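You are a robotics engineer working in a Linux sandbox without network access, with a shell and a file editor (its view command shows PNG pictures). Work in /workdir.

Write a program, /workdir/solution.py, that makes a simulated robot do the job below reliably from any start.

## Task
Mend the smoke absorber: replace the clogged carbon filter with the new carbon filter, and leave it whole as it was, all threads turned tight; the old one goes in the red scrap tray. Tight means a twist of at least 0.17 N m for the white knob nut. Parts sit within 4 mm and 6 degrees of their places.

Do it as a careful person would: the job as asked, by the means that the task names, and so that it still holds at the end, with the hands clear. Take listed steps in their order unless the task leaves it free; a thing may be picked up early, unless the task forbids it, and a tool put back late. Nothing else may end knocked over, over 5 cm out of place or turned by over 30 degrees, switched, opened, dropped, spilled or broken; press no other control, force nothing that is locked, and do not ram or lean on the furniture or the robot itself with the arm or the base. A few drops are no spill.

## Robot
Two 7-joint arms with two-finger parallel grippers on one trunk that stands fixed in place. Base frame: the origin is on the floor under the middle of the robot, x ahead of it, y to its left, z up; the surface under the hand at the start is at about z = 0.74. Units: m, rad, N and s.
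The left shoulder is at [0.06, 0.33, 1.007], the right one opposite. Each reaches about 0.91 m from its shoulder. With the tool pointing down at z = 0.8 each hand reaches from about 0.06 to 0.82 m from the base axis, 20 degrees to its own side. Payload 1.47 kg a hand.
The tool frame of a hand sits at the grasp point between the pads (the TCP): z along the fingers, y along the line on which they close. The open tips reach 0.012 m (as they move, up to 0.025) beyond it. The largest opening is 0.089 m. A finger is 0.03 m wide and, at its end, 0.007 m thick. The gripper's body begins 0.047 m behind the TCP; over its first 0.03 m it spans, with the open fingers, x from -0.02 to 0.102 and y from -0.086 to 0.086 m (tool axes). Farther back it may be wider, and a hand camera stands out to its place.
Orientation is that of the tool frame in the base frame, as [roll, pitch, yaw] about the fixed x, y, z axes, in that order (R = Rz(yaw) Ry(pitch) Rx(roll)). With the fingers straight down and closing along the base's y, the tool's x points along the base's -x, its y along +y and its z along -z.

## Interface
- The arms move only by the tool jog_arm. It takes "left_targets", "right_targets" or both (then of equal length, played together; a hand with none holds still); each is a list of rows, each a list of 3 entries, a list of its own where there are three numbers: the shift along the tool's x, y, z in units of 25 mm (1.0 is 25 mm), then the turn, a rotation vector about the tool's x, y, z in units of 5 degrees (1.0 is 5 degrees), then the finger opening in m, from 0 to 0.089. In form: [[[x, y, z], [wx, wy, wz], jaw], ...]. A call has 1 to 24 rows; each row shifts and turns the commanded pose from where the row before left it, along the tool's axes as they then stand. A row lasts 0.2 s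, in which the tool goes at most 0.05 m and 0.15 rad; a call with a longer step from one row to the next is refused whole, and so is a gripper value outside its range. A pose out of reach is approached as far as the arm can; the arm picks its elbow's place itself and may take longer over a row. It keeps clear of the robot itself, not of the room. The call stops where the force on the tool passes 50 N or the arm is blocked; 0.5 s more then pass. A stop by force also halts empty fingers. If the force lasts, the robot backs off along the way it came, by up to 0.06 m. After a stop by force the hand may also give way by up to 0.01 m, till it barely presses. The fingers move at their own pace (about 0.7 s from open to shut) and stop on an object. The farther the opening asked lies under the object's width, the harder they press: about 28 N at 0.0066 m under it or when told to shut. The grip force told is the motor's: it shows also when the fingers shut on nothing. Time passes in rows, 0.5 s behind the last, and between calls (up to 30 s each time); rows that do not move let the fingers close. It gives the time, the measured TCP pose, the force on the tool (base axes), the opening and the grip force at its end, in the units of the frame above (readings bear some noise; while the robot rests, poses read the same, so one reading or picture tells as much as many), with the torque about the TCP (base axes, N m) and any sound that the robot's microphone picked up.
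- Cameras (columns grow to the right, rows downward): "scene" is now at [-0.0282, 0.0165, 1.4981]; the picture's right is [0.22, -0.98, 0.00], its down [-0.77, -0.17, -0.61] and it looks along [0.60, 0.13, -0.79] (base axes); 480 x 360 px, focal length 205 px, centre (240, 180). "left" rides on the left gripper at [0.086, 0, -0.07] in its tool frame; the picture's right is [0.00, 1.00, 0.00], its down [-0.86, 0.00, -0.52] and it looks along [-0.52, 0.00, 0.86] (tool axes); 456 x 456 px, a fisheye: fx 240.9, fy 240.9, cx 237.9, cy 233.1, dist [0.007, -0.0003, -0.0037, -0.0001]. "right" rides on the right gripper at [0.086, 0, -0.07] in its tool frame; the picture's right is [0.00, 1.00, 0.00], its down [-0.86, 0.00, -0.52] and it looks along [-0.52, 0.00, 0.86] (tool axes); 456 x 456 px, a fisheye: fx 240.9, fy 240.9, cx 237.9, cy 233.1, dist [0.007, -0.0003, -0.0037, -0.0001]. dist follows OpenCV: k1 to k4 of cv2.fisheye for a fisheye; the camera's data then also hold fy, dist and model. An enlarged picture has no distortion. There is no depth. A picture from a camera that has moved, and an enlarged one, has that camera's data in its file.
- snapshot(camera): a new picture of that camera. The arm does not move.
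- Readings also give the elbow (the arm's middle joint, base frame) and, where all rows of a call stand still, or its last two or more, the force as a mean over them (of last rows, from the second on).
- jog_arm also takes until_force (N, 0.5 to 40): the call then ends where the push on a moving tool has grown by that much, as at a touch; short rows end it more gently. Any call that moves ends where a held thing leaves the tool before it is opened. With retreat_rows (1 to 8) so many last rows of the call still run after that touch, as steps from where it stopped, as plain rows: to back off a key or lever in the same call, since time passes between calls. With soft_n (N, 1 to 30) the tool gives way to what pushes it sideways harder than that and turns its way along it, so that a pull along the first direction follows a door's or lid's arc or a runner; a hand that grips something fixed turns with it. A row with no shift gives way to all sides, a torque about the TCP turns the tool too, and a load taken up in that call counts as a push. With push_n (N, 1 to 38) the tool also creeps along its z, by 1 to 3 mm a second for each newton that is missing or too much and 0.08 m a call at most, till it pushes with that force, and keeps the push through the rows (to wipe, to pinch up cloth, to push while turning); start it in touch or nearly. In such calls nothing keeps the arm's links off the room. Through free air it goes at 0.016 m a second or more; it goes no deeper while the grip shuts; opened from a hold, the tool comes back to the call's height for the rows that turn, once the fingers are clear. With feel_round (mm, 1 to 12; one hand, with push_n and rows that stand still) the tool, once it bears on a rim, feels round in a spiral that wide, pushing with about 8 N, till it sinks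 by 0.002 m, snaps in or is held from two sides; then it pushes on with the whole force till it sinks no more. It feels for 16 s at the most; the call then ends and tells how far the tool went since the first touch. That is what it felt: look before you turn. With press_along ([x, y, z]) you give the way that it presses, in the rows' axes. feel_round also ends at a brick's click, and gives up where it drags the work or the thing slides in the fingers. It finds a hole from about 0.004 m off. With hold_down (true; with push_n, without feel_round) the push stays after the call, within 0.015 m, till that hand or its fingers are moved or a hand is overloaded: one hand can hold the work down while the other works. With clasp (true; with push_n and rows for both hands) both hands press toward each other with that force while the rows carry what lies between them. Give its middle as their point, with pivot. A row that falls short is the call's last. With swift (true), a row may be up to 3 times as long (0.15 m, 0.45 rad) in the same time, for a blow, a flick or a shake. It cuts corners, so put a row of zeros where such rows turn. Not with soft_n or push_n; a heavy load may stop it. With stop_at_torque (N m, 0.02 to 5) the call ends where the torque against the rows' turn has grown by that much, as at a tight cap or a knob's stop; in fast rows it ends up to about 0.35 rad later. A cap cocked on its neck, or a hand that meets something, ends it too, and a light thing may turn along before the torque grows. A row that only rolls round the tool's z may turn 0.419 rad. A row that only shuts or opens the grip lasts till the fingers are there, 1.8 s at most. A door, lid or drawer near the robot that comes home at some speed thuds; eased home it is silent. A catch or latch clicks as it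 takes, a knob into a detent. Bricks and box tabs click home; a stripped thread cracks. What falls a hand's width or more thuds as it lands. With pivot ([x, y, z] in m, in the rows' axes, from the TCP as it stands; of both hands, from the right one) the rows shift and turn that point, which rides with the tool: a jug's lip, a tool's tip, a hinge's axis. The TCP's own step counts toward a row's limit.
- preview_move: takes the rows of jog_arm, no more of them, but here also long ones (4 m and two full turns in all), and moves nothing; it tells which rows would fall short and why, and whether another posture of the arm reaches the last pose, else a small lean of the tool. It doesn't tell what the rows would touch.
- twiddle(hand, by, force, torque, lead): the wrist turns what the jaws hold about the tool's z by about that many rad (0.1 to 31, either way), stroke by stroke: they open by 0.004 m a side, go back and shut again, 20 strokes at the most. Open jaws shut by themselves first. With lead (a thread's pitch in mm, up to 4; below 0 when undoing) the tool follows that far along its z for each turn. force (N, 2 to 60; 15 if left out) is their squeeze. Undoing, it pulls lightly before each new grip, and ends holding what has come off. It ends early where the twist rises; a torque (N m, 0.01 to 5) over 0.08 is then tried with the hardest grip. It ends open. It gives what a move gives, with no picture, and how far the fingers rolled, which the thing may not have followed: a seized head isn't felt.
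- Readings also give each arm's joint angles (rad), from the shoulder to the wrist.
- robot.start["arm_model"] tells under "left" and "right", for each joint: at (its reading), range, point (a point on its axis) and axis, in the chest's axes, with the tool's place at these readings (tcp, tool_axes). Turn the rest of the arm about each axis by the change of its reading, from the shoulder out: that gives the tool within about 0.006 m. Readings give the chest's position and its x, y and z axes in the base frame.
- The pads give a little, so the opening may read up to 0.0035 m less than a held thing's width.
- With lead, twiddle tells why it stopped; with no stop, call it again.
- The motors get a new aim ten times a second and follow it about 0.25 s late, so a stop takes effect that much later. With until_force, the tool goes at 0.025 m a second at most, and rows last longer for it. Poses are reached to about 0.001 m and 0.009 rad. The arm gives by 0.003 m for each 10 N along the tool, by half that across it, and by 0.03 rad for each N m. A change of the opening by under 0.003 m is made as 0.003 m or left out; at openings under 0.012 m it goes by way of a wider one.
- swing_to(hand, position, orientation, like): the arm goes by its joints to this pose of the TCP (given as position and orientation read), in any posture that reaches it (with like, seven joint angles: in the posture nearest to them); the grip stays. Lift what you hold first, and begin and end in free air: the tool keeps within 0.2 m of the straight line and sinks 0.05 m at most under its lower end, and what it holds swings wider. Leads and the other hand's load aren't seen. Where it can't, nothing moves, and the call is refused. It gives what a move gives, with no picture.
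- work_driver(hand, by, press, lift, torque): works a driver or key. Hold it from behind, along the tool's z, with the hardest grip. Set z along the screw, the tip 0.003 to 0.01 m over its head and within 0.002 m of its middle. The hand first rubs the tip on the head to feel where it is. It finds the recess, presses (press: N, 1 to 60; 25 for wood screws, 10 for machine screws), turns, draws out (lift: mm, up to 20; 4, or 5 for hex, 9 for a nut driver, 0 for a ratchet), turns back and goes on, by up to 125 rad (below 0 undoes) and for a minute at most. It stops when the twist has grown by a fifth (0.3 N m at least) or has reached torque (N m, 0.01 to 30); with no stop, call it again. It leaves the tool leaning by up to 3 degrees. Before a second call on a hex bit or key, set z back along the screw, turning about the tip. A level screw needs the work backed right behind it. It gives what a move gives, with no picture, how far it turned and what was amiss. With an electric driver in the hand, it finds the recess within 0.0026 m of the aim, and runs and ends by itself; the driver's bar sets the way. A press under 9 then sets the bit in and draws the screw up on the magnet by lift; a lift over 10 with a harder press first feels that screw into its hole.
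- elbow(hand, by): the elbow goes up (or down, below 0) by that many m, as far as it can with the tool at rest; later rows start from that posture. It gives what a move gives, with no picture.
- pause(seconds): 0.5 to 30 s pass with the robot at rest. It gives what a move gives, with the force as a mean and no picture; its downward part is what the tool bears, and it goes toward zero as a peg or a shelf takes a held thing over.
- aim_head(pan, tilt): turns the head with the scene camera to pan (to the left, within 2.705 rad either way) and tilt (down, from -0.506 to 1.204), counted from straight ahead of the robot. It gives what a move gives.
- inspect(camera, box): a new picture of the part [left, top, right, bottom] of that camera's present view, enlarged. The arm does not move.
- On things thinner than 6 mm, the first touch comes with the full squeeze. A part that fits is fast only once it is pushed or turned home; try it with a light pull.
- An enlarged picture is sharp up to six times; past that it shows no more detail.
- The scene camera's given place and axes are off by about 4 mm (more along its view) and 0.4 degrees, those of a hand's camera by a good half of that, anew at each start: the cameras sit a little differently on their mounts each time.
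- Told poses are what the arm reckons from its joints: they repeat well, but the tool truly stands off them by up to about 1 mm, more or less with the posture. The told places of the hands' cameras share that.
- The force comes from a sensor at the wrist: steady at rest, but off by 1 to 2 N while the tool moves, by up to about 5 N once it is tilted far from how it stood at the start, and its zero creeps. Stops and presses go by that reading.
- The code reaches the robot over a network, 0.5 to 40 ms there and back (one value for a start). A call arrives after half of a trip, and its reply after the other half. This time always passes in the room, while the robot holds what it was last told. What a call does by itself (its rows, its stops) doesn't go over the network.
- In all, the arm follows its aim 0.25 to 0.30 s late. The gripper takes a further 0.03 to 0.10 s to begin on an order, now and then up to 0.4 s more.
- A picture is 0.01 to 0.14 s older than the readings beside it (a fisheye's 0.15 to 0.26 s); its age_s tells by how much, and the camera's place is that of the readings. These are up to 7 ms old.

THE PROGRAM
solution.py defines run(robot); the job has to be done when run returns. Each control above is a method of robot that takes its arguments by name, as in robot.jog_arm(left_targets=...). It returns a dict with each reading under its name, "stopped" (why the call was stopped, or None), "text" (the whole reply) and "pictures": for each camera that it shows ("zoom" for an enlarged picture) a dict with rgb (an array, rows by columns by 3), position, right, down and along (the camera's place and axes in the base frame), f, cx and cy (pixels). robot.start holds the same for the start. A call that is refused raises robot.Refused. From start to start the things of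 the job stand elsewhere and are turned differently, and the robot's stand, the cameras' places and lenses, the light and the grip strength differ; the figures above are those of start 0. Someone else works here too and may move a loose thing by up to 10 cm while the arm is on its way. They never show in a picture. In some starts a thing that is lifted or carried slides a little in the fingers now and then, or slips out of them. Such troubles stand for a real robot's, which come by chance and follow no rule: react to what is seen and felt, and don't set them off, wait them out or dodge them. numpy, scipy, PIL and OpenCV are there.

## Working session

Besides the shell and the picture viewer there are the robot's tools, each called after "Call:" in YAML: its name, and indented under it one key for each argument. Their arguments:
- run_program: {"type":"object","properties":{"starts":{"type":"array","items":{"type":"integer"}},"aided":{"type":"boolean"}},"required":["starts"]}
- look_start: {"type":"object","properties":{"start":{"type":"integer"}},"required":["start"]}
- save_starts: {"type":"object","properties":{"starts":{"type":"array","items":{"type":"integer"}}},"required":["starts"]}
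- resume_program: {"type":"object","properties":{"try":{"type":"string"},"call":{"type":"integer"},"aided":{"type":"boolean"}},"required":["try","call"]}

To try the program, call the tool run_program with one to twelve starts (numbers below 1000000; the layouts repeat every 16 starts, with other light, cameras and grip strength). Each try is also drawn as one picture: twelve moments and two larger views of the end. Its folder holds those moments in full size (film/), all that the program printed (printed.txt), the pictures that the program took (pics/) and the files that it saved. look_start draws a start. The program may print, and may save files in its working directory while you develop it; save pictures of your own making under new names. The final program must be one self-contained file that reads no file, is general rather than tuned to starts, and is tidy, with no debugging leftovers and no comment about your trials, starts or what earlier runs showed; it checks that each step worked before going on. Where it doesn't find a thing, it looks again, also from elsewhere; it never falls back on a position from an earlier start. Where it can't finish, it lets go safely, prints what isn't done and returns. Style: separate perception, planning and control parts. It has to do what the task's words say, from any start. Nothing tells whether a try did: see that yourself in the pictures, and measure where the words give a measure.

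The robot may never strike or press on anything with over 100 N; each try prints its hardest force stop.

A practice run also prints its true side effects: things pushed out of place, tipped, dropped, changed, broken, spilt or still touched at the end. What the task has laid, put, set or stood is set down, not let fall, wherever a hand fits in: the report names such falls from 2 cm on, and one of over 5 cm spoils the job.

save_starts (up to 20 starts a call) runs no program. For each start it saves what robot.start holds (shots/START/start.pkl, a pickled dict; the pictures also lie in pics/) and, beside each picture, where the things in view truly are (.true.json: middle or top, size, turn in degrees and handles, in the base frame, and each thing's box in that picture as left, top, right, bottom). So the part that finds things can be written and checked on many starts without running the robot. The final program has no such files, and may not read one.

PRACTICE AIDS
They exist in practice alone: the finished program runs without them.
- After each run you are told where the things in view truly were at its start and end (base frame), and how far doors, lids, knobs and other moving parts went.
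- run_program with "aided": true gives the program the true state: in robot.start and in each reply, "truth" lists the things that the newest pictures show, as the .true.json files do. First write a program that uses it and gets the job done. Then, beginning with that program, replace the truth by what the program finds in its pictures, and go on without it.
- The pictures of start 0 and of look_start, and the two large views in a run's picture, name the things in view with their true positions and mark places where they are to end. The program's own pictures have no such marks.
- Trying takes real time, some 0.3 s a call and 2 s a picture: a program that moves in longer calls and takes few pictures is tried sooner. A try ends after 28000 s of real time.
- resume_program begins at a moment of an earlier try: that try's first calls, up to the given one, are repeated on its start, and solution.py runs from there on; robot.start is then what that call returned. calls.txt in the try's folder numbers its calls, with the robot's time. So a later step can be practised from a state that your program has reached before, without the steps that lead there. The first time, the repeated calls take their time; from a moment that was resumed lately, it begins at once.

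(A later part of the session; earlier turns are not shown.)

```bash
cd /workdir && cat src/c_planning.py
```

```text
# ======================================================================================
# Planning
# ======================================================================================

SIDES = {"left": 1, "right": -1}
DOWN = np.diag([-1.0, 1.0, -1.0, 1.0])   # fingers down, closing along y
FINGERTIP = 0.025      # beyond the TCP
FINGER_ENDS = np.array([(-0.015, 0.0, FINGERTIP), (0.015, 0.0, FINGERTIP)])
TIP_GAP = 0.0025       # is left under the fingertips in a grasp
FULLY_OPEN = 0.089
WRIST_BACK, WRIST_ASIDE = 0.2466, 0.076   # the wrist's place, from the TCP
STRETCH = 0.644        # the most from shoulder to wrist
WRIST_TURN = 2.8       # of the last joint, either way
OWN_WIDTH = 0.43       # the arms stay this near the robot's middle plane, since a wall may stand beside it
BOARD_TOP = BENCH + 0.28
BOARD_LEAN = 0.4       # the leaflets lean back from the work by more than this for each m of height
CARRY = BENCH + 0.100  # a carried thing's foot passes over the absorber's handle
CLEAR = CARRY + FINGERTIP + 0.01   # at this height the TCP passes over all the things
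NUDGE = 0.007          # the absorber itself is lifted no more than this


def hand_spheres(opening):
    """Centres (tool frame) and radii of spheres that cover a hand with its camera."""
    spheres = [(0.080, 0, -0.072, 0.028), (0.05, 0, -0.11, 0.03), (-0.035, 0, -0.14, 0.035), (0, 0, -0.16, 0.045),
               (0, 0, -0.24, 0.06)]
    for side in (-1, 1):
        spheres += [(x, side * (opening / 2 + 0.003), 0.015, 0.009) for x in (-0.008, 0.008)]
        spheres += [(0, side * (opening / 2 + 0.010), -0.012, 0.017), (0, side * 0.025, -0.09, 0.04),
                    (0, side * (opening / 2 + 0.020), -0.05, 0.022)]
    spheres = np.array(spheres)
    return spheres[:, :3], spheres[:, 3]


def footprint(shape):
    """Points that cover a thing's foot, closest along its rim."""
    if shape is NUT:
        return circle(NUT_RADIUS, 0.0, 8)
    half = shape.outline.corners.max(0)
    rim = [point for t in np.linspace(-1, 1, 13) for side in (-1, 1) for point in ((t, side, 0), (side, t, 0))]
    return np.array(rim + list(product(np.linspace(-0.6, 0.6, 4), np.linspace(-0.6, 0.6, 4), [0]))) * half


def path(start, goal, turn, count):
    """Poses on a straight line after start, turning by the given angle about the vertical."""
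    rest = turn_of(np.linalg.inv(frame(yaw=turn) @ start) @ goal)
    poses = []
    for part in np.arange(1, count + 1) / count:
        pose = frame(yaw=part * turn) @ start @ offset(turn=part * rest)
        pose[:3, 3] = start[:3, 3] + part * (goal[:3, 3] - start[:3, 3])
        poses.append(pose)
    return np.array(poses)


class Arm:
    """Kinematics of one arm."""

    def __init__(self, side, readings):
        model = readings["arm_model"][side]
        chest = offset(readings["chest position"], Rotation.from_matrix(np.array(readings["chest axes"]).T).as_rotvec())
        self.side, self.sign = side, SIDES[side]
        self.at, self.limits = np.array(model["at"]), np.array(model["range"])
        self.points = place(chest, model["point"])
        self.axes = np.array(model["axis"]) @ chest[:3, :3].T
        self.tool = chest @ offset(model["tcp"], Rotation.from_matrix(np.array(model["tool_axes"]).T).as_rotvec())
        self.shoulder = self.points[1]
        self.parked = frame((0.34, self.shoulder[1], BOARD_TOP + 0.08), np.pi) @ DOWN

    def forward(self, joints):
        """The tool's pose, and a point on each joint's axis with that axis."""
        turns = Rotation.from_rotvec(self.axes * (joints - self.at)[:, None]).as_matrix()
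        motion, points, axes = np.eye(4), [], []
        for point, axis, turn in zip(self.points, self.axes, turns):
            points.append(motion[:3, :3] @ point + motion[:3, 3])
            axes.append(motion[:3, :3] @ axis)
            motion[:3, 3] += motion[:3, :3] @ (point - turn @ point)
            motion[:3, :3] = motion[:3, :3] @ turn
        return motion @ self.tool, np.array(points), np.array(axes)

    def follow(self, joints, pose, free=np.ones(7), steps=2):
        """The posture at a pose by the least motion of the joints, which is how the arm jogs."""
        for _ in range(steps):
            tool, points, axes = self.forward(joints)
            miss = np.concatenate([pose[:3, 3] - tool[:3, 3], turn_of(pose @ np.linalg.inv(tool))])
            slopes = np.vstack([np.cross(axes, tool[:3, 3] - points).T, axes.T]) * free
            change = slopes.T @ np.linalg.solve(slopes @ slopes.T + 1e-5 * np.eye(6), miss)
            joints = joints + change / max(1.0, abs(change).max() / 0.4)
        return joints

    def posture(self, pose):
        """The posture at a pose that has the elbow straight up."""
        guess = np.array([-self.sign * self.heading(pose), 0.2, 0.0, 1.8, 0.0, 1.2, self.wind(pose)])
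        return self.follow(guess, pose, np.array([1, 1, 0, 1, 1, 1, 1]), 12)

    def reaches(self, pose):
        joints = self.posture(pose)
        within = (joints > self.limits[:, 0]) & (joints < self.limits[:, 1])
        return within.all() and np.allclose(self.forward(joints)[0], pose, atol=0.005)

    def _to_wrist(self, poses):
        along = poses[..., :3, 2]
        line = poses[..., :3, 3] - WRIST_BACK * along - self.shoulder
        aside = line - along * (line * along).sum(-1, keepdims=True)
        return line - WRIST_ASIDE * aside / np.linalg.norm(aside, axis=-1, keepdims=True)

    def slack(self, poses):
        """How much farther the arm could stretch."""
        return STRETCH - np.linalg.norm(self._to_wrist(poses), axis=-1)

    def heading(self, poses):
        line = self._to_wrist(poses)
        return np.arctan2(line[..., 1], line[..., 0])

    def wind(self, poses):
        """The last joint's angle: 0 with the camera on the side away from the shoulder."""
        return wrap(self.sign * (yaw_of(poses) - self.heading(poses)))

    def turn(self, start, goals):
        """The hand's turn about the vertical that keeps the last joint in its range."""
        return self.sign * (self.wind(goals) - self.wind(start)) + self.heading(goals) - self.heading(start)

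    def upright(self, position, wind=0.0):
        """The pose with the fingers straight down and the last joint at this angle."""
        return frame(position, self.heading(frame(position) @ DOWN) + np.pi + self.sign * wind) @ DOWN

    def drawn_in(self, pose):
        """The pose, moved toward the shoulder until it is in easy reach."""
        way = np.array([np.cos(self.heading(pose)), np.sin(self.heading(pose)), 0.0])
        while self.slack(pose) < 0.006:
            pose = frame(-0.002 * way) @ pose
        return pose

    def width(self, joints):
        """How far the elbow's housing stands out to the arm's own side."""
        _, points, axes = self.forward(joints)
        return self.sign * points[3, 1] + max(0.085 * self.sign * axes[3, 1], 0.02)


class Room:
    """The bench with what stands on it."""

    def __init__(self, free, clutter, kit):
        def depth(mask):
            return cv2.distanceTransform(mask.astype(np.uint8), cv2.DIST_L2, 5) * MAP_STEP

        self.to_edge = depth(free) - depth(~free)
        self.to_clutter = np.minimum(depth(~clutter), 1.0) - depth(clutter)
        self.origin = MAP_CENTRE
        self.centre = kit.absorber.pose[:2, 3]
        self.things = kit.things

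    def correct(self, shift, but):
        """Shifts all that was surveyed, once the survey's error is known from one thing."""
        self.origin = self.origin + shift
        for thing in self.things:
            if thing.holder is None and thing is not but:
                thing.pose = frame((*shift, 0.0)) @ thing.pose

    def around(self, thing):
        """A thing and what bears it: the hand that takes it comes near to these."""
        if not thing.fallen:
            return [thing, thing.holder]
        foot = np.array([[*thing.middle[:2], BENCH]])
        return [thing] + [other for other in self.things if self._to_thing(foot, other)[0] < 0.001]

    def _look_up(self, grid, points):
        cells = np.clip(np.rint((points[..., :2] - self.origin) / MAP_STEP) + MAP_CELLS, 0, 2 * MAP_CELLS).astype(int)
        return grid[cells[..., 1], cells[..., 0]]

    @staticmethod
    def _to_thing(points, thing):
        """From points to a thing: its body, and the ridge along it that bears handles, studs and nuts."""
        local, body = (points - thing.pose[:3, 3]) @ thing.pose[:3, :3], thing.shape.outline.corners.max(0)
        gaps = []
        for x, y, top in (body, (body[0], NUT_RADIUS, thing.shape.height)):
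            beyond = abs(local - (0, 0, top / 2)) - (x, y, top / 2)
            gaps.append(np.linalg.norm(np.maximum(beyond, 0), axis=-1) + np.minimum(beyond.max(-1), 0))
        return np.minimum(*gaps)

    def _to_things(self, points, ignore):
        gap = np.ones(points.shape[:-1])
        for thing in self.things:
            if thing.holder is None and not thing.lost and thing not in ignore:
                gap = np.minimum(gap, self._to_thing(points, thing))
        return gap

    def may_lie(self, thing, points):
        """Whether a lost thing can be at these points: over the bench, and not where its like is known to be."""
        possible = self.edge_gap(points) > -0.01
        for other in self.things:
            if other.shape is thing.shape and other is not thing and not other.lost:
                possible &= np.linalg.norm((points - other.middle)[..., :2], axis=-1) > 1.2 * other.shape.radius
        return possible

    def edge_gap(self, points):
        """From points to the edge of the free bench."""
        return self._look_up(self.to_edge, points)

    def floor_gap(self, points, ignore):
        """From points on the bench to its edge or to the next thing."""
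        return np.minimum(self.edge_gap(points), self._to_things(points, ignore))

    def air_gap(self, points, ignore):
        """From points over the bench to the next thing."""
        way = points[..., :2] - self.centre
        back = BOARD_LEAN * (points[..., 2:] - BENCH) / (np.linalg.norm(way, axis=-1, keepdims=True) + 1e-9)
        beside = self._look_up(self.to_clutter, self.centre + way * np.maximum(1 - back, 0))
        return np.minimum(np.maximum(beside, points[..., 2] - BOARD_TOP), self._to_things(points, ignore))

    def hand_gap(self, tools, opening, ignore=()):
        centres, radii = hand_spheres(opening)
        points = place(tools, centres)
        return (np.minimum(self.air_gap(points, ignore), OWN_WIDTH + 0.03 - abs(points[..., 1])) - radii).min(-1)

    def spots(self, shape, near, ignore, span=0.4, turns=(0.0,)):
        """Poses on the bench around near where such a thing has room, and the gap left around each."""
        axis = np.arange(-round(span / 0.01), round(span / 0.01) + 1) * 0.01
        centres = np.array([(near[0, 3] + x, near[1, 3] + y, BENCH) for x in axis for y in axis])
        centres = centres[self.floor_gap(centres, ignore) > shape.outline.corners.max(0)[:2].min()]
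        poses = frame(centres[:, None], yaw_of(near) + np.asarray(turns)).reshape(-1, 4, 4)
        gaps = self.floor_gap(place(poses, footprint(shape)), ignore).min(-1)
        return poses[gaps > 0.004], gaps[gaps > 0.004]


def shortfall(value, wanted, least):
    """A cost that is 0 from wanted upward, 1 at least and infinite under it."""
    return np.where(value < least, np.inf, np.clip((wanted - value) / (wanted - least), 0, 1) ** 2)


def opening_for(shape):
    return 0.036 if shape is NUT else 0.030


def grasps(shape):
    """The tool's poses in a thing's frame, with their costs. A lean lengthens the reach."""
    if shape is NUT:
        ways = product(np.radians(np.arange(0, 360, 30)), [0.0])
    else:
        ways = product((0.0, np.pi), np.radians([0, 10, 20, 30, -15]))
    return [(frame((0, 0, shape.shoulder + TIP_GAP + 0.015 * abs(np.sin(lean))), yaw) @ DOWN
             @ offset(turn=(0, lean, 0)) @ frame((0, 0, -FINGERTIP)), max(1.5 * lean, -4 * lean)) for yaw, lean in ways]


def righted(grasp):
    """The pose nearest to upright in which a nut in this grasp can be let go on the floor, and how far it drops."""
    leans = [DOWN @ offset(turn=(0, lean, 0)) for lean in np.radians(np.arange(-30, 56, 5))]
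    tool = min(leans, key=lambda tool: tilt_of(tool @ np.linalg.inv(grasp)))
    pose = tool @ np.linalg.inv(grasp)
    foot, tips = lowest(pose, NUT.outline.corners), lowest(tool, FINGER_ENDS)
    return frame((*-pose[:2, 3], -min(foot, tips))) @ pose, max(foot - tips, 0.0)


def righting_grasps(pose):
    """Grasps across the knob of a fallen nut, with their costs: the more they can right it, the better."""
    knob, axis = place(pose, [(0, 0, (HUB_HEIGHT + NUT.top) / 2)])[0], pose[:3, 2]
    floor = lowest(pose, NUT.outline.corners) + 0.0015
    yaws = np.arctan2(axis[1], axis[0]) + np.radians(np.arange(0, 360, 30 if abs(axis[2]) > 0.98 else 180))
    for yaw, lean, aside in product(yaws, np.radians([0, -15, 15, -30, 30]), np.linspace(-0.008, 0.008, 5)):
        tool = frame(knob, yaw) @ DOWN @ offset(turn=(0, lean, 0)) @ frame((aside, 0, -FINGERTIP))
        depth = min((lowest(tool, FINGER_ENDS) - floor) / np.cos(lean), 0.007)
        grasp = np.linalg.inv(pose) @ tool @ frame((0, 0, depth))
        rest, drop = righted(grasp)
        yield grasp, 5 * tilt_of(rest) + 60 * drop + 0.3 * abs(lean) + 20 * abs(aside) + shortfall(depth, 0.004, 0.0)


class Goals:
    """Poses where a thing may be set, with their costs; they follow the thing that is to hold it."""

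    def __init__(self, poses, holder=None, costs=0.0):
        self.place = Thing("", None, np.reshape(poses, (-1, 4, 4)), holder)
        self.holder = holder
        self.costs = costs + np.zeros(len(self.poses))

    @property
    def poses(self):
        return self.place.pose


@dataclass
class Transfer:
    side: str
    grasp: np.ndarray
    goal: np.ndarray
    cost: float


class Planner:
    """Chooses hands, grasps, places and routes."""

    def __init__(self, arms, room):
        self.arms, self.room = arms, room
        self.failures = []

    @staticmethod
    def carry_height(thing):
        return BENCH + NUDGE if thing.shape is CLOSED_ABSORBER else CARRY + 0.025 * thing.fallen

    def shun(self, thing, plan):
        """Makes a grasp that has failed less likely to be chosen again."""
        self.failures.append((thing, plan.side, thing.pose @ plan.grasp))

    def _stance_costs(self, arm, thing, poses, grasp, ignore):
        """Of holding a thing at these poses and at carrying height over them."""
        tools = poses @ grasp
        lifted = tools.copy()
        lifted[:, 2, 3] += np.maximum(self.carry_height(thing) - poses[:, 2, 3], 0)
        winds = abs(arm.wind(tools))
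        slack = np.minimum(arm.slack(tools), arm.slack(lifted) + 0.02 * thing.fallen)
        costs = shortfall(slack, 0.02, 0.0) + shortfall(WRIST_TURN - winds, 0.4, 0.0)
        costs[(tools[:, 2, 2] > -0.75) & (winds < 1.2)] = np.inf   # a deep lean toward the shoulder folds the wrist
        some = np.isfinite(costs)
        costs[some] += 2 * shortfall(self.room.hand_gap(tools[some], opening_for(thing.shape), ignore), 0.015, -0.002)
        return costs

    def _pick_cost(self, side, thing, grasp):
        """Of taking a thing up with this grasp."""
        tool = thing.pose @ grasp
        failures = sum(np.allclose(tool, other, atol=0.15) for *who, other in self.failures if who == [thing, side])
        return failures + self._stance_costs(self.arms[side], thing, thing.pose[None], grasp, self.room.around(thing))[0]

    def _goal_costs(self, arm, thing, grasp, goals):
        """Of setting a thing at each of the goals with this grasp."""
        turns = arm.turn(thing.pose @ grasp, goals.poses @ grasp)
        costs = goals.costs + 0.1 * abs(turns)
        if thing.shape is CLOSED_ABSORBER:
            costs[abs(turns) > np.pi] = np.inf
        return costs + self._stance_costs(arm, thing, goals.poses, grasp, (thing, goals.holder))

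    def _options(self, thing, goals, sides):
        """For each arm and grasp that can take the thing: the costs of setting it at each goal."""
        for side, (grasp, cost) in product(sides, grasps(thing.shape)):
            cost += self._pick_cost(side, thing, grasp) + tilt_of(thing.pose @ grasp @ DOWN) * thing.fallen
            if np.isfinite(cost):
                yield side, grasp, cost + self._goal_costs(self.arms[side], thing, grasp, goals)

    def least_costs(self, thing, goals, sides=SIDES):
        options = [costs for _, _, costs in self._options(thing, goals, sides)]
        return np.min(options + [np.full(len(goals.poses), np.inf)], axis=0)

    def _way_is_clear(self, arm, thing, grasp, goal):
        """Whether the thing, lifted to its carrying height, gets to over the goal."""
        height = self.carry_height(thing)
        start, end = (raised(pose, max(height - pose[2, 3], 0)) @ grasp for pose in (thing.pose, goal))
        tools = path(start, end, arm.turn(start, end), 12)
        feet = place(tools @ np.linalg.inv(grasp), footprint(thing.shape))
        passed = self.room.things if height >= CARRY else (thing,)
        return (self.room.hand_gap(tools[1:], thing.shape.grip, passed).min() > -0.002
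                and self.room.air_gap(feet[2:], passed).min() > 0.002
                and (not thing.fallen or arm.reaches(thing.pose @ grasp) and arm.reaches(end)))

    def _cheapest(self, thing, goals, options):
        found = [Transfer(side, grasp, goals.poses[index], costs[index]) for side, grasp, costs in options
                 for index in np.argsort(costs)[:24] if np.isfinite(costs[index])]
        return next((plan for plan in sorted(found, key=lambda plan: plan.cost)
                     if self._way_is_clear(self.arms[plan.side], thing, plan.grasp, plan.goal)), None)

    def transfer(self, thing, goals, sides=SIDES):
        """The best way to take a thing to one of the goals, or None."""
        return self._cheapest(thing, goals, self._options(thing, goals, sides))

    def onward(self, thing, goals, side, grasp):
        """The best way to take a thing that is already held to one of the goals, or None."""
        return self._cheapest(thing, goals, [(side, grasp, self._goal_costs(self.arms[side], thing, grasp, goals))])

    def righting(self, nut, sides=SIDES):
        """The best way to take a fallen nut to a free spot and nearer to upright, or None."""
        options = [(cost + self._pick_cost(side, nut, grasp), side, grasp)
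                   for (grasp, cost), side in product(righting_grasps(nut.pose), sides)]
        for cost, side, grasp in sorted(options, key=lambda option: option[0])[:30]:
            if np.isfinite(cost) and (plan := self.onward(nut, self.landings(nut, grasp), side, grasp)):
                return plan
        return None

    def vantage(self, thing, plan):
        """A place for the held thing short of its goal, from where the camera sees past it."""
        arm = self.arms[plan.side]
        back = -frame(yaw=yaw_of(plan.goal @ plan.grasp))[:3, 0]
        for distance in (0.045, 0.035, 0.025):
            pose = frame(distance * back) @ plan.goal
            if (self._way_is_clear(arm, thing, plan.grasp, pose)
                    and arm.slack(raised(pose, CARRY - pose[2, 3]) @ plan.grasp) > 0):
                return pose
        return None

    def wrench_costs(self, side, nuts):
        """Of turning nuts at these poses round and round with one hand."""
        arm = self.arms[side]
        tools = nuts[:, None] @ np.array([grasp for grasp, _ in grasps(NUT)])
        gaps = self.room.hand_gap(tools, opening_for(NUT), self.room.things).min(-1)
        return (shortfall(arm.slack(frame((0, 0, CARRY - BENCH - NUT_SEAT)) @ tools[:, 0]), 0.04, 0.008)
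                + shortfall(-arm.sign * arm.heading(tools[:, 0]), 0.18, 0.07) + 2 * shortfall(gaps, 0.025, 0.005))

    def spots_for(self, thing):
        """Where a part may lie meanwhile: near by, and with room around it."""
        if thing.shape is NUT:
            poses, gaps = self.room.spots(NUT, thing.pose, (thing,), 0.3, np.radians(np.arange(0, 360, 45)))
            return Goals(poses, costs=4 * apart(poses, thing.pose) + 2 * shortfall(gaps, 0.045, 0.012)
                         + shortfall(self.room.edge_gap(poses[:, :3, 3]), 0.09, 0.012))
        poses, gaps = self.room.spots(thing.shape, thing.pose, (thing,), 0.45, np.radians(np.arange(0, 360, 15)))
        return Goals(poses, costs=2 * apart(poses, thing.pose) + 3 * shortfall(gaps, 0.025, 0.004))

    def landings(self, nut, grasp):
        """Where a fallen nut in this grasp may be let go: it needs room to topple and to be taken again."""
        spots = self.spots_for(nut)
        gaps = self.room.floor_gap(spots.poses[:, :3, 3], (nut,))
        slack = np.max([arm.slack(raised(spots.poses, CLEAR - BENCH) @ DOWN) for arm in self.arms.values()], axis=0)
        costs = spots.costs + 4 * shortfall(gaps, 0.11, 0.012) + 2 * shortfall(slack, 0.12, 0.02)
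        return Goals(spots.poses @ righted(grasp)[0], costs=costs)

    def spots_beside_grille(self, nut, grille):
        """Where a nut may lie so that the grille will still find room."""
        kept = self.transfer(grille, self.spots_for(grille))
        spots = self.spots_for(nut)
        if kept:
            gaps = GRILLE.outline.distance(place(np.linalg.inv(kept.goal), spots.poses[:, :3, 3])) - NUT_RADIUS
            spots.costs += np.minimum(3 * shortfall(gaps, 0.045, 0.015), 10.0)
        return spots

    def stopovers(self, thing, goals, sides):
        """Spots on the bench from which a thing can be taken on to one of its goals."""
        spots = self.spots_for(thing)
        spots.costs += np.min([self.least_costs(Thing("", thing.shape, pose, goals.holder), spots, sides)
                               for pose in goals.poses[np.argsort(goals.costs)[:4]]], axis=0)
        return spots

    def work_pose(self, absorber, tray, new_filter):
        """Where the absorber should stand so that the whole job is in reach and its parts find room."""
        poses, gaps = self.room.spots(absorber.shape, absorber.pose, (absorber,), 0.2,
                                      np.radians(np.arange(-90, 91, 15)))
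        costs = (6 * apart(poses, absorber.pose) + 0.5 * abs(wrap(yaw_of(poses) - yaw_of(absorber.pose)))
                 + 3 * shortfall(gaps, 0.025, 0.008))
        for end in (-1, 1):
            nuts = poses @ frame((end * STUD_X, 0, NUT_SEAT))
            costs += np.min([self.wrench_costs(side, nuts) for side in SIDES], axis=0)
        poses, costs = poses[np.isfinite(costs)], costs[np.isfinite(costs)]
        costs += self.least_costs(absorber, Goals(poses))
        scrap = [Thing("", FILTER, pose, tray) for pose in tray_goals(tray).poses]
        for sources in (scrap, [new_filter]):
            ways = [self.least_costs(source, Goals(poses @ frame((0, 0, FILTER_SEAT), yaw), absorber))
                    for source in sources for yaw in (0, np.pi)]
            costs += np.minimum(np.min(ways, axis=0), 8.0)
        best, least = None, np.inf
        for _ in range(40):
            index = costs.argmin() if costs.size else None
            if index is None or costs[index] + 1.0 >= least:
                break
            total = costs[index] + self._cost_of_parking(absorber, poses[index])
            if total < least:
                best, least = poses[index], total
            alike = (apart(poses, poses[index]) < 0.025) & (abs(wrap(yaw_of(poses) - yaw_of(poses[index]))) < 0.3)
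            costs[alike] = np.inf
        return best

    def _cost_of_parking(self, absorber, pose):
        """Of laying the grille aside once the absorber has been moved to this pose."""
        if self.transfer(absorber, Goals(pose)) is None:
            return np.inf
        was, absorber.pose = absorber.pose, pose
        grille = Thing("", GRILLE, raised(pose, BODY_TOP), absorber)
        plan = self.transfer(grille, self.spots_for(grille))
        absorber.pose = was
        return plan.cost if plan else np.inf

    def route(self, arm, joints, pose, opening, ignore):
        """Postures to swing through so that the hand gets to the pose, or None."""
        tool, best, widest = arm.forward(joints)[0], None, -np.inf
        for height in (0.0, BENCH + 0.2, BOARD_TOP + 0.06):
            stops = [arm.drawn_in(raised(end, height - end[2, 3])) for end in (tool, pose) if end[2, 3] < height - 0.01]
            postures = [arm.posture(stop) for stop in stops + [pose]]
            between = joint_path([joints] + postures, 0.15)
            gaps = self.room.hand_gap(np.array([arm.forward(q)[0] for q in between]), opening, ignore)
            gap, least = min(gaps.min(), 0.015), min(0.005, gaps[0], gaps[-1]) - 0.002
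            if gap > max(least, widest + 0.002) and all(map(arm.reaches, stops + [pose])):
                best, widest = postures, gap
        return best


def joint_path(postures, step):
    """The postures with more between them, so that no joint moves by over step from one to the next."""
    return np.vstack([postures[0]] + [np.linspace(a, b, int(abs(b - a).max() / step) + 2)[1:]
                                      for a, b in zip(postures, postures[1:])])


def first_route(arm, joints):
    """Postures that lead from any start to the parked one, before anything is known of the room.

    The hand gets no lower and the arm no wider than they are, or than is safe anywhere.
    """
    centres, radii = hand_spheres(FULLY_OPEN)

    def extents(posture):
        tool, points, _ = arm.forward(posture)
        hand = place(tool, centres)
        return np.array([arm.width(posture), (arm.sign * hand[:, 1] + radii).max(), -(hand[:, 2] - radii).min(),
                         -(arm.sign * hand[:, 1] - radii).min(), -arm.sign * points[3, 1]])

    bounds = np.maximum([OWN_WIDTH, OWN_WIDTH + 0.02, -BOARD_TOP - 0.02, -0.05, -0.15], extents(joints) + 0.002)

    def excess(postures):
        return max((extents(posture) - bounds).max() for posture in joint_path([joints] + postures, 0.08))

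    goal = arm.posture(arm.parked)
    best, least = [goal], excess([goal])
    chance = np.random.default_rng(0)
    for _ in range(400):
        if least <= 0:
            break
        vias = best[:-1] or list(np.linspace(joints, goal, 4)[1:3])
        vias = [np.clip(via + chance.normal(0, 0.15, 7), arm.limits[:, 0] + 0.1, arm.limits[:, 1] - 0.1) for via in vias]
        if (over := excess(vias + [goal])) < least:
            best, least = vias + [goal], over
    return best


def tray_goals(tray):
    return Goals(tray.pose @ frame((0, 0, TRAY_FLOOR), np.arange(4) * np.pi / 2), tray)


def seat_goals(absorber, height):
    return Goals(absorber.pose @ frame((0, 0, height), (0.0, np.pi)), absorber)
```

```bash
cd /workdir && cat src/d_control.py
```

```text
# ======================================================================================
# Control
# ======================================================================================

SHUT = 0.0             # the hardest grip
LIGHT_GRIP = 0.021     # on a nut that runs freely
TOUCH, PUSH = 3.0, 9.0   # N
STROKE = 5.4           # of the wrist, when turning a nut


class Trouble(Exception):
    """A step went wrong."""


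class Rig:
    """The robot's controls with their latest readings."""

    def __init__(self, robot):
        self.robot, self.readings = robot, robot.start

    def call(self, control, **arguments):
        """Runs a control; tells why it was stopped, or None."""
        try:
            self.readings = getattr(self.robot, control)(**arguments)
        except self.robot.Refused as refusal:
            raise Trouble(f"{control} was refused: {refusal}") from refusal
        return self.readings["stopped"]

    def enlarge(self, camera, corners):
        return self.robot.inspect(camera=camera, box=[int(value) for value in corners])["pictures"]["zoom"]

    def scene_picture(self, pan, points):
        """An enlarged picture of the points from the head."""
        self.call("aim_head", pan=pan, tilt=0.88)
        self.call("pause", seconds=0.5)
        whole = View(self.robot.snapshot(camera="scene")["pictures"]["scene"])
        pixels = np.clip(whole.project(np.asarray(points)), 0, np.array(whole.seen.shape[::-1]) - 1)
        return self.enlarge("scene", [*pixels.min(0), *pixels.max(0)])


class Hand:
    """One arm with its gripper and camera."""

    def __init__(self, rig, side):
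        self.rig, self.side = rig, side
        self.arm = Arm(side, rig.readings)
        self.lens = rig.readings["pictures"][side]
        self.camera = np.linalg.inv(self.pose) @ View(self.lens).camera
        self.mount = None      # correction of the camera's told place, once it is measured
        self.aim = self.pose   # the commanded pose
        self.jaw = FULLY_OPEN
        self.load = None       # the thing held
        self.hold = None       # its pose in the tool frame

    def _reading(self, name):
        return np.array(self.rig.readings[f"{self.side}_{name}"])

    @property
    def pose(self):
        return offset(self._reading("position"), Rotation.from_euler("xyz", self._reading("orientation")).as_rotvec())

    @property
    def joints(self):
        return self._reading("joint angles")

    @property
    def gap(self):
        return float(self._reading("finger_gap"))

    @property
    def is_calibrated(self):
        return self.mount is not None

    @property
    def load_pose(self):
        return self.pose @ self.hold

    # ---- moving ----

    def _run(self, control, aim, **arguments):
        """Runs a control that is to end at aim; tells why it was stopped, or None. Watches over the load."""
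        stopped = self.rig.call(control, **arguments)
        miss = np.inf if aim is None else np.linalg.norm(aim[:3, 3] - self.pose[:3, 3])
        self.aim = self.pose if stopped or miss > 0.005 else aim
        if thing := self.load:
            thing.pose = self.load_pose
            if not self.grips(thing.shape):
                self.load, thing.lost = None, True
                raise Trouble(f"the {thing.name} slipped out of the fingers")
        return stopped

    def _rows(self, steps):
        return {f"{self.side}_targets": [[(step[:3, 3] / 0.025).tolist(), (np.degrees(turn_of(step)) / 5).tolist(),
                                          self.jaw] for step in steps]}

    def _trace(self, poses, **options):
        """Jogs through poses, a row for each; tells why it was stopped, or None."""
        poses = np.array(poses)
        poses[:, :3, 3] = poses[:, :3, 3].round(4)   # the rows are taken in tenths of a mm
        for first in range(0, len(poses), 24):
            part = poses[first:first + 24]
            steps = np.linalg.inv(np.concatenate([self.aim[None], part[:-1]])) @ part
            if stopped := self._run("jog_arm", part[-1], **self._rows(steps), **options):
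                return stopped
        return None

    def _line(self, goal, turn, step):
        turn = wrap(yaw_of(goal) - yaw_of(self.aim)) if turn is None else turn
        angle = abs(turn) + np.linalg.norm(turn_of(np.linalg.inv(frame(yaw=turn) @ self.aim) @ goal))
        length = np.linalg.norm(goal[:3, 3] - self.aim[:3, 3])
        return path(self.aim, goal, turn, 1 + int(max(length / step, angle / 0.12)))

    def rest(self):
        self._trace([self.aim])

    def glide(self, goal, turn=None):
        """Goes straight to a pose through free air. Where the elbow would stray, it is first set upright."""
        poses = self._line(goal, turn, 0.02)
        while len(poses):
            joints, count = self.joints, 0
            for pose in poses:
                joints = self.arm.follow(joints, pose)
                if count and (self.arm.width(joints) > OWN_WIDTH or abs(joints[2]) > 1.2):
                    break
                count += 1
            if stopped := self._trace(poses[:count]):
                raise Trouble(f"the {self.side} arm was stopped: {stopped}")
            poses = poses[count:]
            if len(poses):
                self.swing([self.arm.posture(self.aim)])

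    def settle(self, goal):
        """Glides to a pose near by, and corrects what the arm has missed it by."""
        self.glide(goal)
        if apart(self.pose, goal) > 0.0009:
            self.aim = self.pose
            self.glide(goal)

    def feel(self, goal, force=TOUCH):
        """Goes straight to a pose, slowly at the last; tells whether it met something on the way."""
        poses = self._line(goal, None, 0.0025)
        return self._trace(np.concatenate([poses[:-6][::-2][::-1], poses[-6:]]), until_force=force) is not None

    def swing(self, postures):
        """Goes through postures by the joints, in legs short enough to keep to the planned way."""
        for joints in postures:
            change = abs(joints - self.joints)
            legs = 1 + int(max(change[:6].max() / 1.0, change[6] / 2.9))
            for leg in np.linspace(self.joints, joints, legs + 1)[1:]:
                pose = self.arm.forward(leg)[0]
                angles = Rotation.from_matrix(pose[:3, :3]).as_euler("xyz")
                if stopped := self._run("swing_to", pose, hand=self.side, position=pose[:3, 3].tolist(),
                                        orientation=angles.tolist(), like=leg.tolist()):
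                    raise Trouble(f"the {self.side} arm was stopped: {stopped}")

    # ---- turning nuts ----

    def roll(self, angle, rise=0.0, **options):
        """Turns clockwise, seen from above, about the load or the TCP; tells why it was stopped, or None."""
        centre = (self.aim @ self.hold if self.load else self.aim)[:3, 3]
        off_axis = np.linalg.norm((centre - self.aim[:3, 3])[:2]) + 0.02 * tilt_of(self.aim @ DOWN)
        count = 1 + int(abs(angle) / (0.4 if off_axis < 0.0015 else 0.14))   # only a plain roll may go so fast
        return self._trace([frame(centre + (0, 0, part * rise), -part * angle) @ frame(-centre) @ self.aim
                            for part in np.arange(1, count + 1) / count], **options)

    def wind_to(self, angle):
        """Rolls until the wrist has this much of a turn behind it, counted clockwise from its middle."""
        self.roll(angle + self.arm.sign * self.joints[6])

    def pulls_free(self):
        """Tries the held nut with a light pull, and goes back if its thread holds it."""
        start = self.aim
        height = self.pose[2, 3]
        self._trace([raised(start, height + 0.0035 - start[2, 3])] * 3)
        free = self.pose[2, 3] - height > 0.002 and self._reading("mean force")[2] > -3.0
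        if not free:
            self._trace([start])
        return free

    def tighten(self, torque):
        """Turns the nut between the fingers on; tells how far it went until it took the torque, or None."""
        stopped = self._run("twiddle", None, hand=self.side, by=3.0, lead=1000 * PITCH, torque=torque)
        self.jaw = self.gap
        return abs(self.rig.readings["fingers rolled"]) if stopped and "torque asked" in stopped else None

    # ---- gripping ----

    def set_jaw(self, opening):
        if opening != self.jaw:
            self.jaw = opening
            self.rest()

    def grips(self, shape):
        return abs(self.gap - shape.grip) < 0.004

    def take(self, thing, grasp):
        """Shuts the fingers on a thing."""
        self.set_jaw(SHUT)
        if not self.grips(thing.shape):
            raise Trouble(f"the fingers missed the {thing.name}")
        self.load, self.hold = thing, np.linalg.inv(grasp)

    def let_go(self):
        shape, self.load = self.load.shape, None
        self.set_jaw(opening_for(shape))

    # ---- looking ----

    def picture(self, points):
        """An enlarged picture that holds the points, taken once the hand has come to rest."""
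        self.rest()
        camera = self.pose @ self.camera
        local = (np.asarray(points) - camera[:3, 3]) @ camera[:3, :3]
        slopes = np.clip(local[:, :2] / np.maximum(local[:, 2:], 1e-3), -1.4, 1.4)
        corners = np.array(list(product(*zip(slopes.min(0), slopes.max(0)))))
        lengths = np.linalg.norm(corners, axis=1, keepdims=True) + 1e-9
        pixels = [self.lens["cx"], self.lens["cy"]] + self.lens["f"] * np.arctan(lengths) * corners / lengths
        inner = np.array([pixels[:2, 0].max(), pixels[::2, 1].max(), pixels[2:, 0].min(), pixels[1::2, 1].min()])
        size = len(self.lens["rgb"]) - 1
        corner = np.clip(inner[:2], 0, size - 40)
        return self.rig.enlarge(self.side, [*corner, *np.clip(inner[2:], corner + 40, size)])

    def view(self, picture, hide_load=True):
        """The picture just taken, without what the hand itself covers."""
        view = View(picture, self.mount)
        inner = self.gap / 2
        for side in (-1, 1):
            for width, outer, back, front in ((0.016, inner + 0.010, 0.0, FINGERTIP),
                                              (0.017, inner + 0.020, -0.025, 0.0),
                                              (0.02, inner + 0.035, -0.06, -0.025)):
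                corners = list(product((-width, width), (side * inner, side * outer), (back, front)))
                view.hide(place(self.pose, corners))
        view.hide(place(self.pose, list(product((-0.04, 0.04), (-0.06, 0.06), (-0.08, -0.05)))))
        if self.load and hide_load:
            view.hide(place(self.load_pose, self.load.shape.outline.corners * (1.02, 1.02, 1.0)))
        return view
```

```bash
cd /workdir && sed -n 1,300p src/e_job.py
```

```text
# ======================================================================================
# The job
# ======================================================================================

LOOSE = 0.13           # a thing that was moved, or has fallen, is looked for this far around
LOOKOUT = BENCH + 0.13
WINDS = (0.0, 2.1, -2.1)           # three sides to look from
TIGHT = 0.26           # N m; the job asks for 0.17 at least
TRIES = 12


def around(pose, radius, height=0.0):
    return place(frame(pose[:3, 3]), circle(radius, height, 12))


class Scout:
    """Moves the cameras about, and keeps the things' places up to date."""

    def __init__(self, rig, hands, kit):
        self.rig, self.hands, self.kit = rig, hands, kit
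        self.room = self.planner = None

    # ---- getting about ----

    def go(self, hand, pose):
        """Swings a hand to a pose, round what is in the way."""
        miss = np.linalg.inv(hand.pose) @ pose
        if np.linalg.norm(miss[:3, 3]) > 0.004 or np.linalg.norm(turn_of(miss)) > 0.03:
            route = self.planner.route(hand.arm, hand.joints, pose, hand.gap, [hand.load])
            if route is None:
                raise Trouble(f"there is no clear way for the {hand.side} hand")
            hand.swing(route)

    def park(self, but=None):
        for hand in self.hands.values():
            if hand is not but:
                self.go(hand, hand.arm.parked)

    def look_from(self, hand, pose, shape):
        """Brings an empty hand to where a thing under this pose of the tool is in good view."""
        height = max(pose[2, 3] + (0.036 if shape is NUT else 0.06), CLEAR)
        pose = hand.arm.drawn_in(raised(pose, height - pose[2, 3]))
        opening = 0.05 if shape is NUT else FULLY_OPEN
        if self.room.hand_gap(pose, opening) < 0.015:
            opening = opening_for(shape)
        while self.room.hand_gap(pose, opening) < 0.003:
            pose = hand.arm.drawn_in(frame((0.0, -0.02 * pose[1, 3], 0.01)) @ pose)
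        hand.set_jaw(min(hand.jaw, opening))
        self.park(but=hand)
        self.go(hand, pose)
        hand.set_jaw(opening)

    def nearest_hand(self, point):
        tool = frame((*point[:2], LOOKOUT)) @ DOWN
        return max(self.hands.values(), key=lambda hand: min(hand.arm.slack(tool), 0.03) + 0.01 * hand.is_calibrated)

    # ---- with the head's camera ----

    def _head_views(self):
        for pan, side in ((0.0, 0.42), (0.25, 0.6), (-0.25, 0.6)):
            yield View(self.rig.scene_picture(pan, list(product((0.25, 1.0), (-side, side), (BENCH,)))))

    def survey(self):
        """Finds the things on the bench, and the room between them."""
        for view in self._head_views():
            poses = {thing: find_on_bench(view, thing.shape) for thing in self.kit.loose}
            missing = [thing.name for thing, pose in poses.items() if pose is None]
            if not missing:
                break
        else:
            raise Trouble(f"the {missing[0]} is not to be seen")
        for thing, pose in poses.items():
            thing.pose = pose
        self.room = Room(*bench_map(view, self.kit.loose), self.kit)
        self.planner = Planner({side: hand.arm for side, hand in self.hands.items()}, self.room)

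    # ---- with a hand's camera ----

    def _view_of(self, hand, shape, pose, margin=0.017):
        return hand.view(hand.picture(around(pose, shape.radius + margin, shape.top)))

    def _views_around(self, hand, shape, middle, margin):
        """Views from three sides of a place where a thing may lie."""
        foot, views = frame(middle - (0, 0, shape.top / 2)), []
        for wind in WINDS:
            self.look_from(hand, hand.arm.upright(middle + (0, 0, 0.05 + margin / 2), wind), shape)
            views.append(self._view_of(hand, shape, foot, margin))
        return views

    def sight(self, hand, thing):
        """Measures an upright thing's pose from where the hand is; gives the view, or None if it does not show."""
        view = self._view_of(hand, thing.shape, thing.pose)
        pose = find_upright(view, thing.shape, thing.pose, 0.02 if thing.shape is NUT else 0.07)
        if pose is None:
            return None
        thing.pose = pose
        return view

    def examine(self, hand, thing, middle):
        """Measures the pose of a thing that lies anyhow with its middle about there; tells whether it shows."""
        views = self._views_around(hand, thing.shape, middle, 0.025)
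        pose = find_fallen(views, thing.shape, middle, partial(self.room.may_lie, thing))
        if pose is not None:
            self.kit.put(thing, pose, fallen=True)
        return pose is not None

    def missed(self, thing):
        """Marks a thing as lost; gives the trouble that this is."""
        self.kit.put(thing, thing.pose)
        thing.lost = True
        return Trouble(f"the {thing.name} is not at its place")

    def confirm(self, hand, thing):
        """Measures the pose of a thing that has to be about where it is thought to be; gives the view."""
        expected = thing.pose
        view = self.sight(hand, thing)
        if view is None:
            raise self.missed(thing)
        if apart(thing.pose, expected) > 0.02:
            raise Trouble(f"the {thing.name} has been moved")
        return view

    def locate(self, hand, thing, grasp):
        """Measures a thing's pose from over its grasp. What sits in the absorber is found by the absorber."""
        if thing.fallen:
            if not self.examine(hand, thing, thing.middle):
                raise self.missed(thing)
            return
        self.calibrate(hand)
        self.look_from(hand, thing.pose @ grasp, thing.shape)
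        if thing.holder is not self.kit.absorber:
            self.confirm(hand, thing)
            return
        thing.pose = oriented(self.confirm(hand, thing.holder), thing.shape, thing.pose)
        if thing.shape is NUT:
            self.sight(hand, thing)

    def calibrate(self, hand):
        """Measures the mount of a hand's camera, from three sides of the absorber."""
        if hand.is_calibrated:
            return
        absorber, views = self.kit.absorber, []
        surveyed = absorber.pose
        for wind in WINDS:
            self.look_from(hand, hand.arm.upright((*absorber.pose[:2, 3], LOOKOUT), wind), absorber.shape)
            views.append(self.confirm(hand, absorber))
        fit = fit_outline(views, absorber.shape, absorber.pose, RESTING, 0.009)
        if not fit.is_good:
            raise Trouble("the views of the absorber do not agree")
        absorber.pose = frame((*fit.pose[:2, 3], BENCH), yaw_of(fit.pose))
        if not any(other.is_calibrated for other in self.hands.values()):
            self.room.correct((absorber.pose - surveyed)[:2, 3], but=absorber)
        hand.mount = fit.mount

    def check_hold(self, hand):
        """Measures how the load sits in the fingers; tells how far it has slid."""
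        shape, was = hand.load.shape, hand.load_pose
        picture = hand.picture(around(was, 1.1 * shape.radius + 0.006, shape.top))
        pose = find_held(hand.view(picture, hide_load=False), shape, hand.load_pose)
        hand.hold = np.linalg.inv(hand.pose) @ pose
        return np.linalg.norm((pose - was)[:3, 3])

    def measure_stud(self, hand, stud):
        """The place of the stud under a held nut, as near as a close look tells it."""
        fit = upright_fit(hand.view(hand.picture(around(stud, 0.02, 0.005))), STUD, stud, 0.003)
        return fit.pose if fit.support > 0.4 and apart(fit.pose, stud) < 0.0023 else stud

    # ---- lost things ----

    def find_lost(self):
        for thing in self.kit.things:
            if thing.lost:
                if not any(self._find_near(thing, near) for near in self._likely_places(thing)):
                    raise Trouble(f"the {thing.name} is not to be found")
                thing.lost = False
                self._settle(thing)

    def _candidates(self, views, thing, centre, radius, heights):
        """The middles of the likeliest places of a thing over the bench."""
        poses = sightings(views, thing.shape, centre, radius, heights, partial(self.room.may_lie, thing))
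        return [pose[:3, 3] + (0, 0, thing.shape.top / 2) for pose in poses[:3]]

    def _likely_places(self, thing):
        """Its last place first, then those that the head's camera shows."""
        yield thing.middle
        self.park()
        for view in self._head_views():
            yield from self._candidates([view], thing, MAP_CENTRE, 0.45, [BENCH])

    def _find_near(self, thing, near):
        """Looks around a place, and then closely at what may be the thing; tells whether it was found."""
        hand = self.nearest_hand(near)
        views = self._views_around(hand, thing.shape, np.array([*near[:2], BENCH + 0.04]), LOOSE)
        heights = [BENCH] if thing in (self.kit.absorber, self.kit.tray) else LANDINGS
        return any(self.examine(self.nearest_hand(middle), thing, middle)
                   for middle in self._candidates(views, thing, near, LOOSE, heights))

    def _settle(self, thing):
        """Takes a thing that was found as set down, if it stands level on its stud, or on the bench and in reach."""
        pose, is_nut = thing.pose, thing.shape is NUT
        level = tilt_of(pose) < (0.2 if is_nut else 0.06)
        on_bench = pose[2, 3] < BENCH + 0.006 and set(self.room.around(thing)) == {thing}
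        if level and is_nut and apart(pose, stud := self.kit.stud(thing)) < 0.004:
            self.kit.put(thing, raised(stud, np.clip(pose[2, 3] - stud[2, 3], 0.0, NUT_TRAVEL)), self.kit.absorber)
        elif level and on_bench or thing in (self.kit.absorber, self.kit.tray):
            self.kit.put(thing, frame((*pose[:2, 3], BENCH), yaw_of(pose)))
            thing.fallen = is_nut and self.planner.transfer(thing, self.planner.spots_for(thing)) is None


class Handler:
    """Takes things up and sets them down."""

    def __init__(self, scout):
        self.scout, self.hands, self.kit = scout, scout.hands, scout.kit
        self.origin = None   # where the thing in hand came from

    @property
    def planner(self):
        return self.scout.planner

    def move(self, thing, goals):
        """Takes a thing to one of its goals, unless it lies well where it is."""
        if goals.holder is None and thing.holder is None and not thing.fallen:
            plan = self.planner.transfer(thing, goals)
            if plan and np.allclose(plan.goal, thing.pose, atol=0.002):
                return
        self.deliver(self.fetch(thing, goals), goals)

    def fetch(self, thing, goals, sides=SIDES):
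        """Takes a thing up with a hand and a grasp that suit its goals, by way of the bench if need be."""
        if self.planner.transfer(thing, goals, sides) is None:
            stopovers = self.planner.stopovers(thing, goals, sides)
            self.deliver(self._pick(thing, partial(self.planner.transfer, thing, stopovers)), stopovers)
        return self._pick(thing, partial(self.planner.transfer, thing, goals), sides)

    def right_nuts(self):
        """Brings fallen nuts upright onto free spots, in as many grasps as that takes."""
        for nut, _ in product(self.kit.nuts, range(6)):
            if nut.fallen:
                self._lay_down(self._pick(nut, partial(self.planner.righting, nut)))
                self.scout.find_lost()
        if any(nut.fallen for nut in self.kit.nuts):
            raise Trouble("a fallen nut does not stay upright")

    def _pick(self, thing, plan_for, sides=SIDES):
        """Looks at a thing, and takes it up as plan_for says; gives the hand."""
        if plan := plan_for(sides):
            hand = self.hands[plan.side]
            self.scout.locate(hand, thing, plan.grasp)
            plan = plan_for([hand.side])
        if plan is None:
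            raise Trouble(f"there is no way to move the {thing.name}")
        try:
            if thing.fallen or abs(hand.arm.turn(hand.pose, thing.pose @ plan.grasp)) > 0.3:
                self.scout.look_from(hand, thing.pose @ plan.grasp, thing.shape)
            self.reach(hand, thing, plan.grasp)
            hand.take(thing, plan.grasp)
        except Trouble:
            self.planner.shun(thing, plan)
            raise
        self.origin = None if thing.fallen else Goals(thing.pose, thing.holder)
        self.lift_off(hand)
        return hand

    def reach(self, hand, thing, grasp):
        """Brings the open fingers down around a thing's handle."""
        target = thing.pose @ grasp
        over = target @ frame((0, 0, -0.025 * thing.fallen))
        hand.set_jaw(opening_for(thing.shape))
        hand.settle(raised(over, max(hand.aim[2, 3] - over[2, 3] - 0.005, 0.0)))
        met = (thing.fallen and hand.feel(over)) or hand.feel(target)
        if met and np.linalg.norm(hand.pose[:3, 3] - target[:3, 3]) > 0.004:
            raise Trouble(f"the fingers met something over the {thing.name}")

    def lift(self, hand):
        """Raises the load to its carrying height; tells whether it came freely."""
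        thing = hand.load
        rise = self.planner.carry_height(thing) - lowest(hand.load_pose, thing.shape.outline.corners)
        return rise < 0.002 or not hand.feel(raised(hand.aim, rise), 20.0 if thing is self.kit.absorber else 7.0)

    def lift_off(self, hand):
        """Lifts a thing that has just been gripped; one that is caught is left where it was."""
        thing, start = hand.load, hand.aim
        pose, holder, fallen = thing.pose, thing.holder, thing.fallen
        self.kit.put(thing, hand.load_pose, fallen=fallen)
        if not self.lift(hand):
            hand.feel(start)
            hand.let_go()
            self.kit.put(thing, pose, holder, fallen)
            raise Trouble(f"the {thing.name} is caught")

    def _over(self, hand, goal):
        """The tool's pose that has the load at its carrying height over a goal."""
        return raised(goal, self.planner.carry_height(hand.load) - goal[2, 3]) @ np.linalg.inv(hand.hold)

    def _carry(self, hand, goal):
        over = self._over(hand, goal)
        hand.glide(over, hand.arm.turn(hand.aim, over))
```

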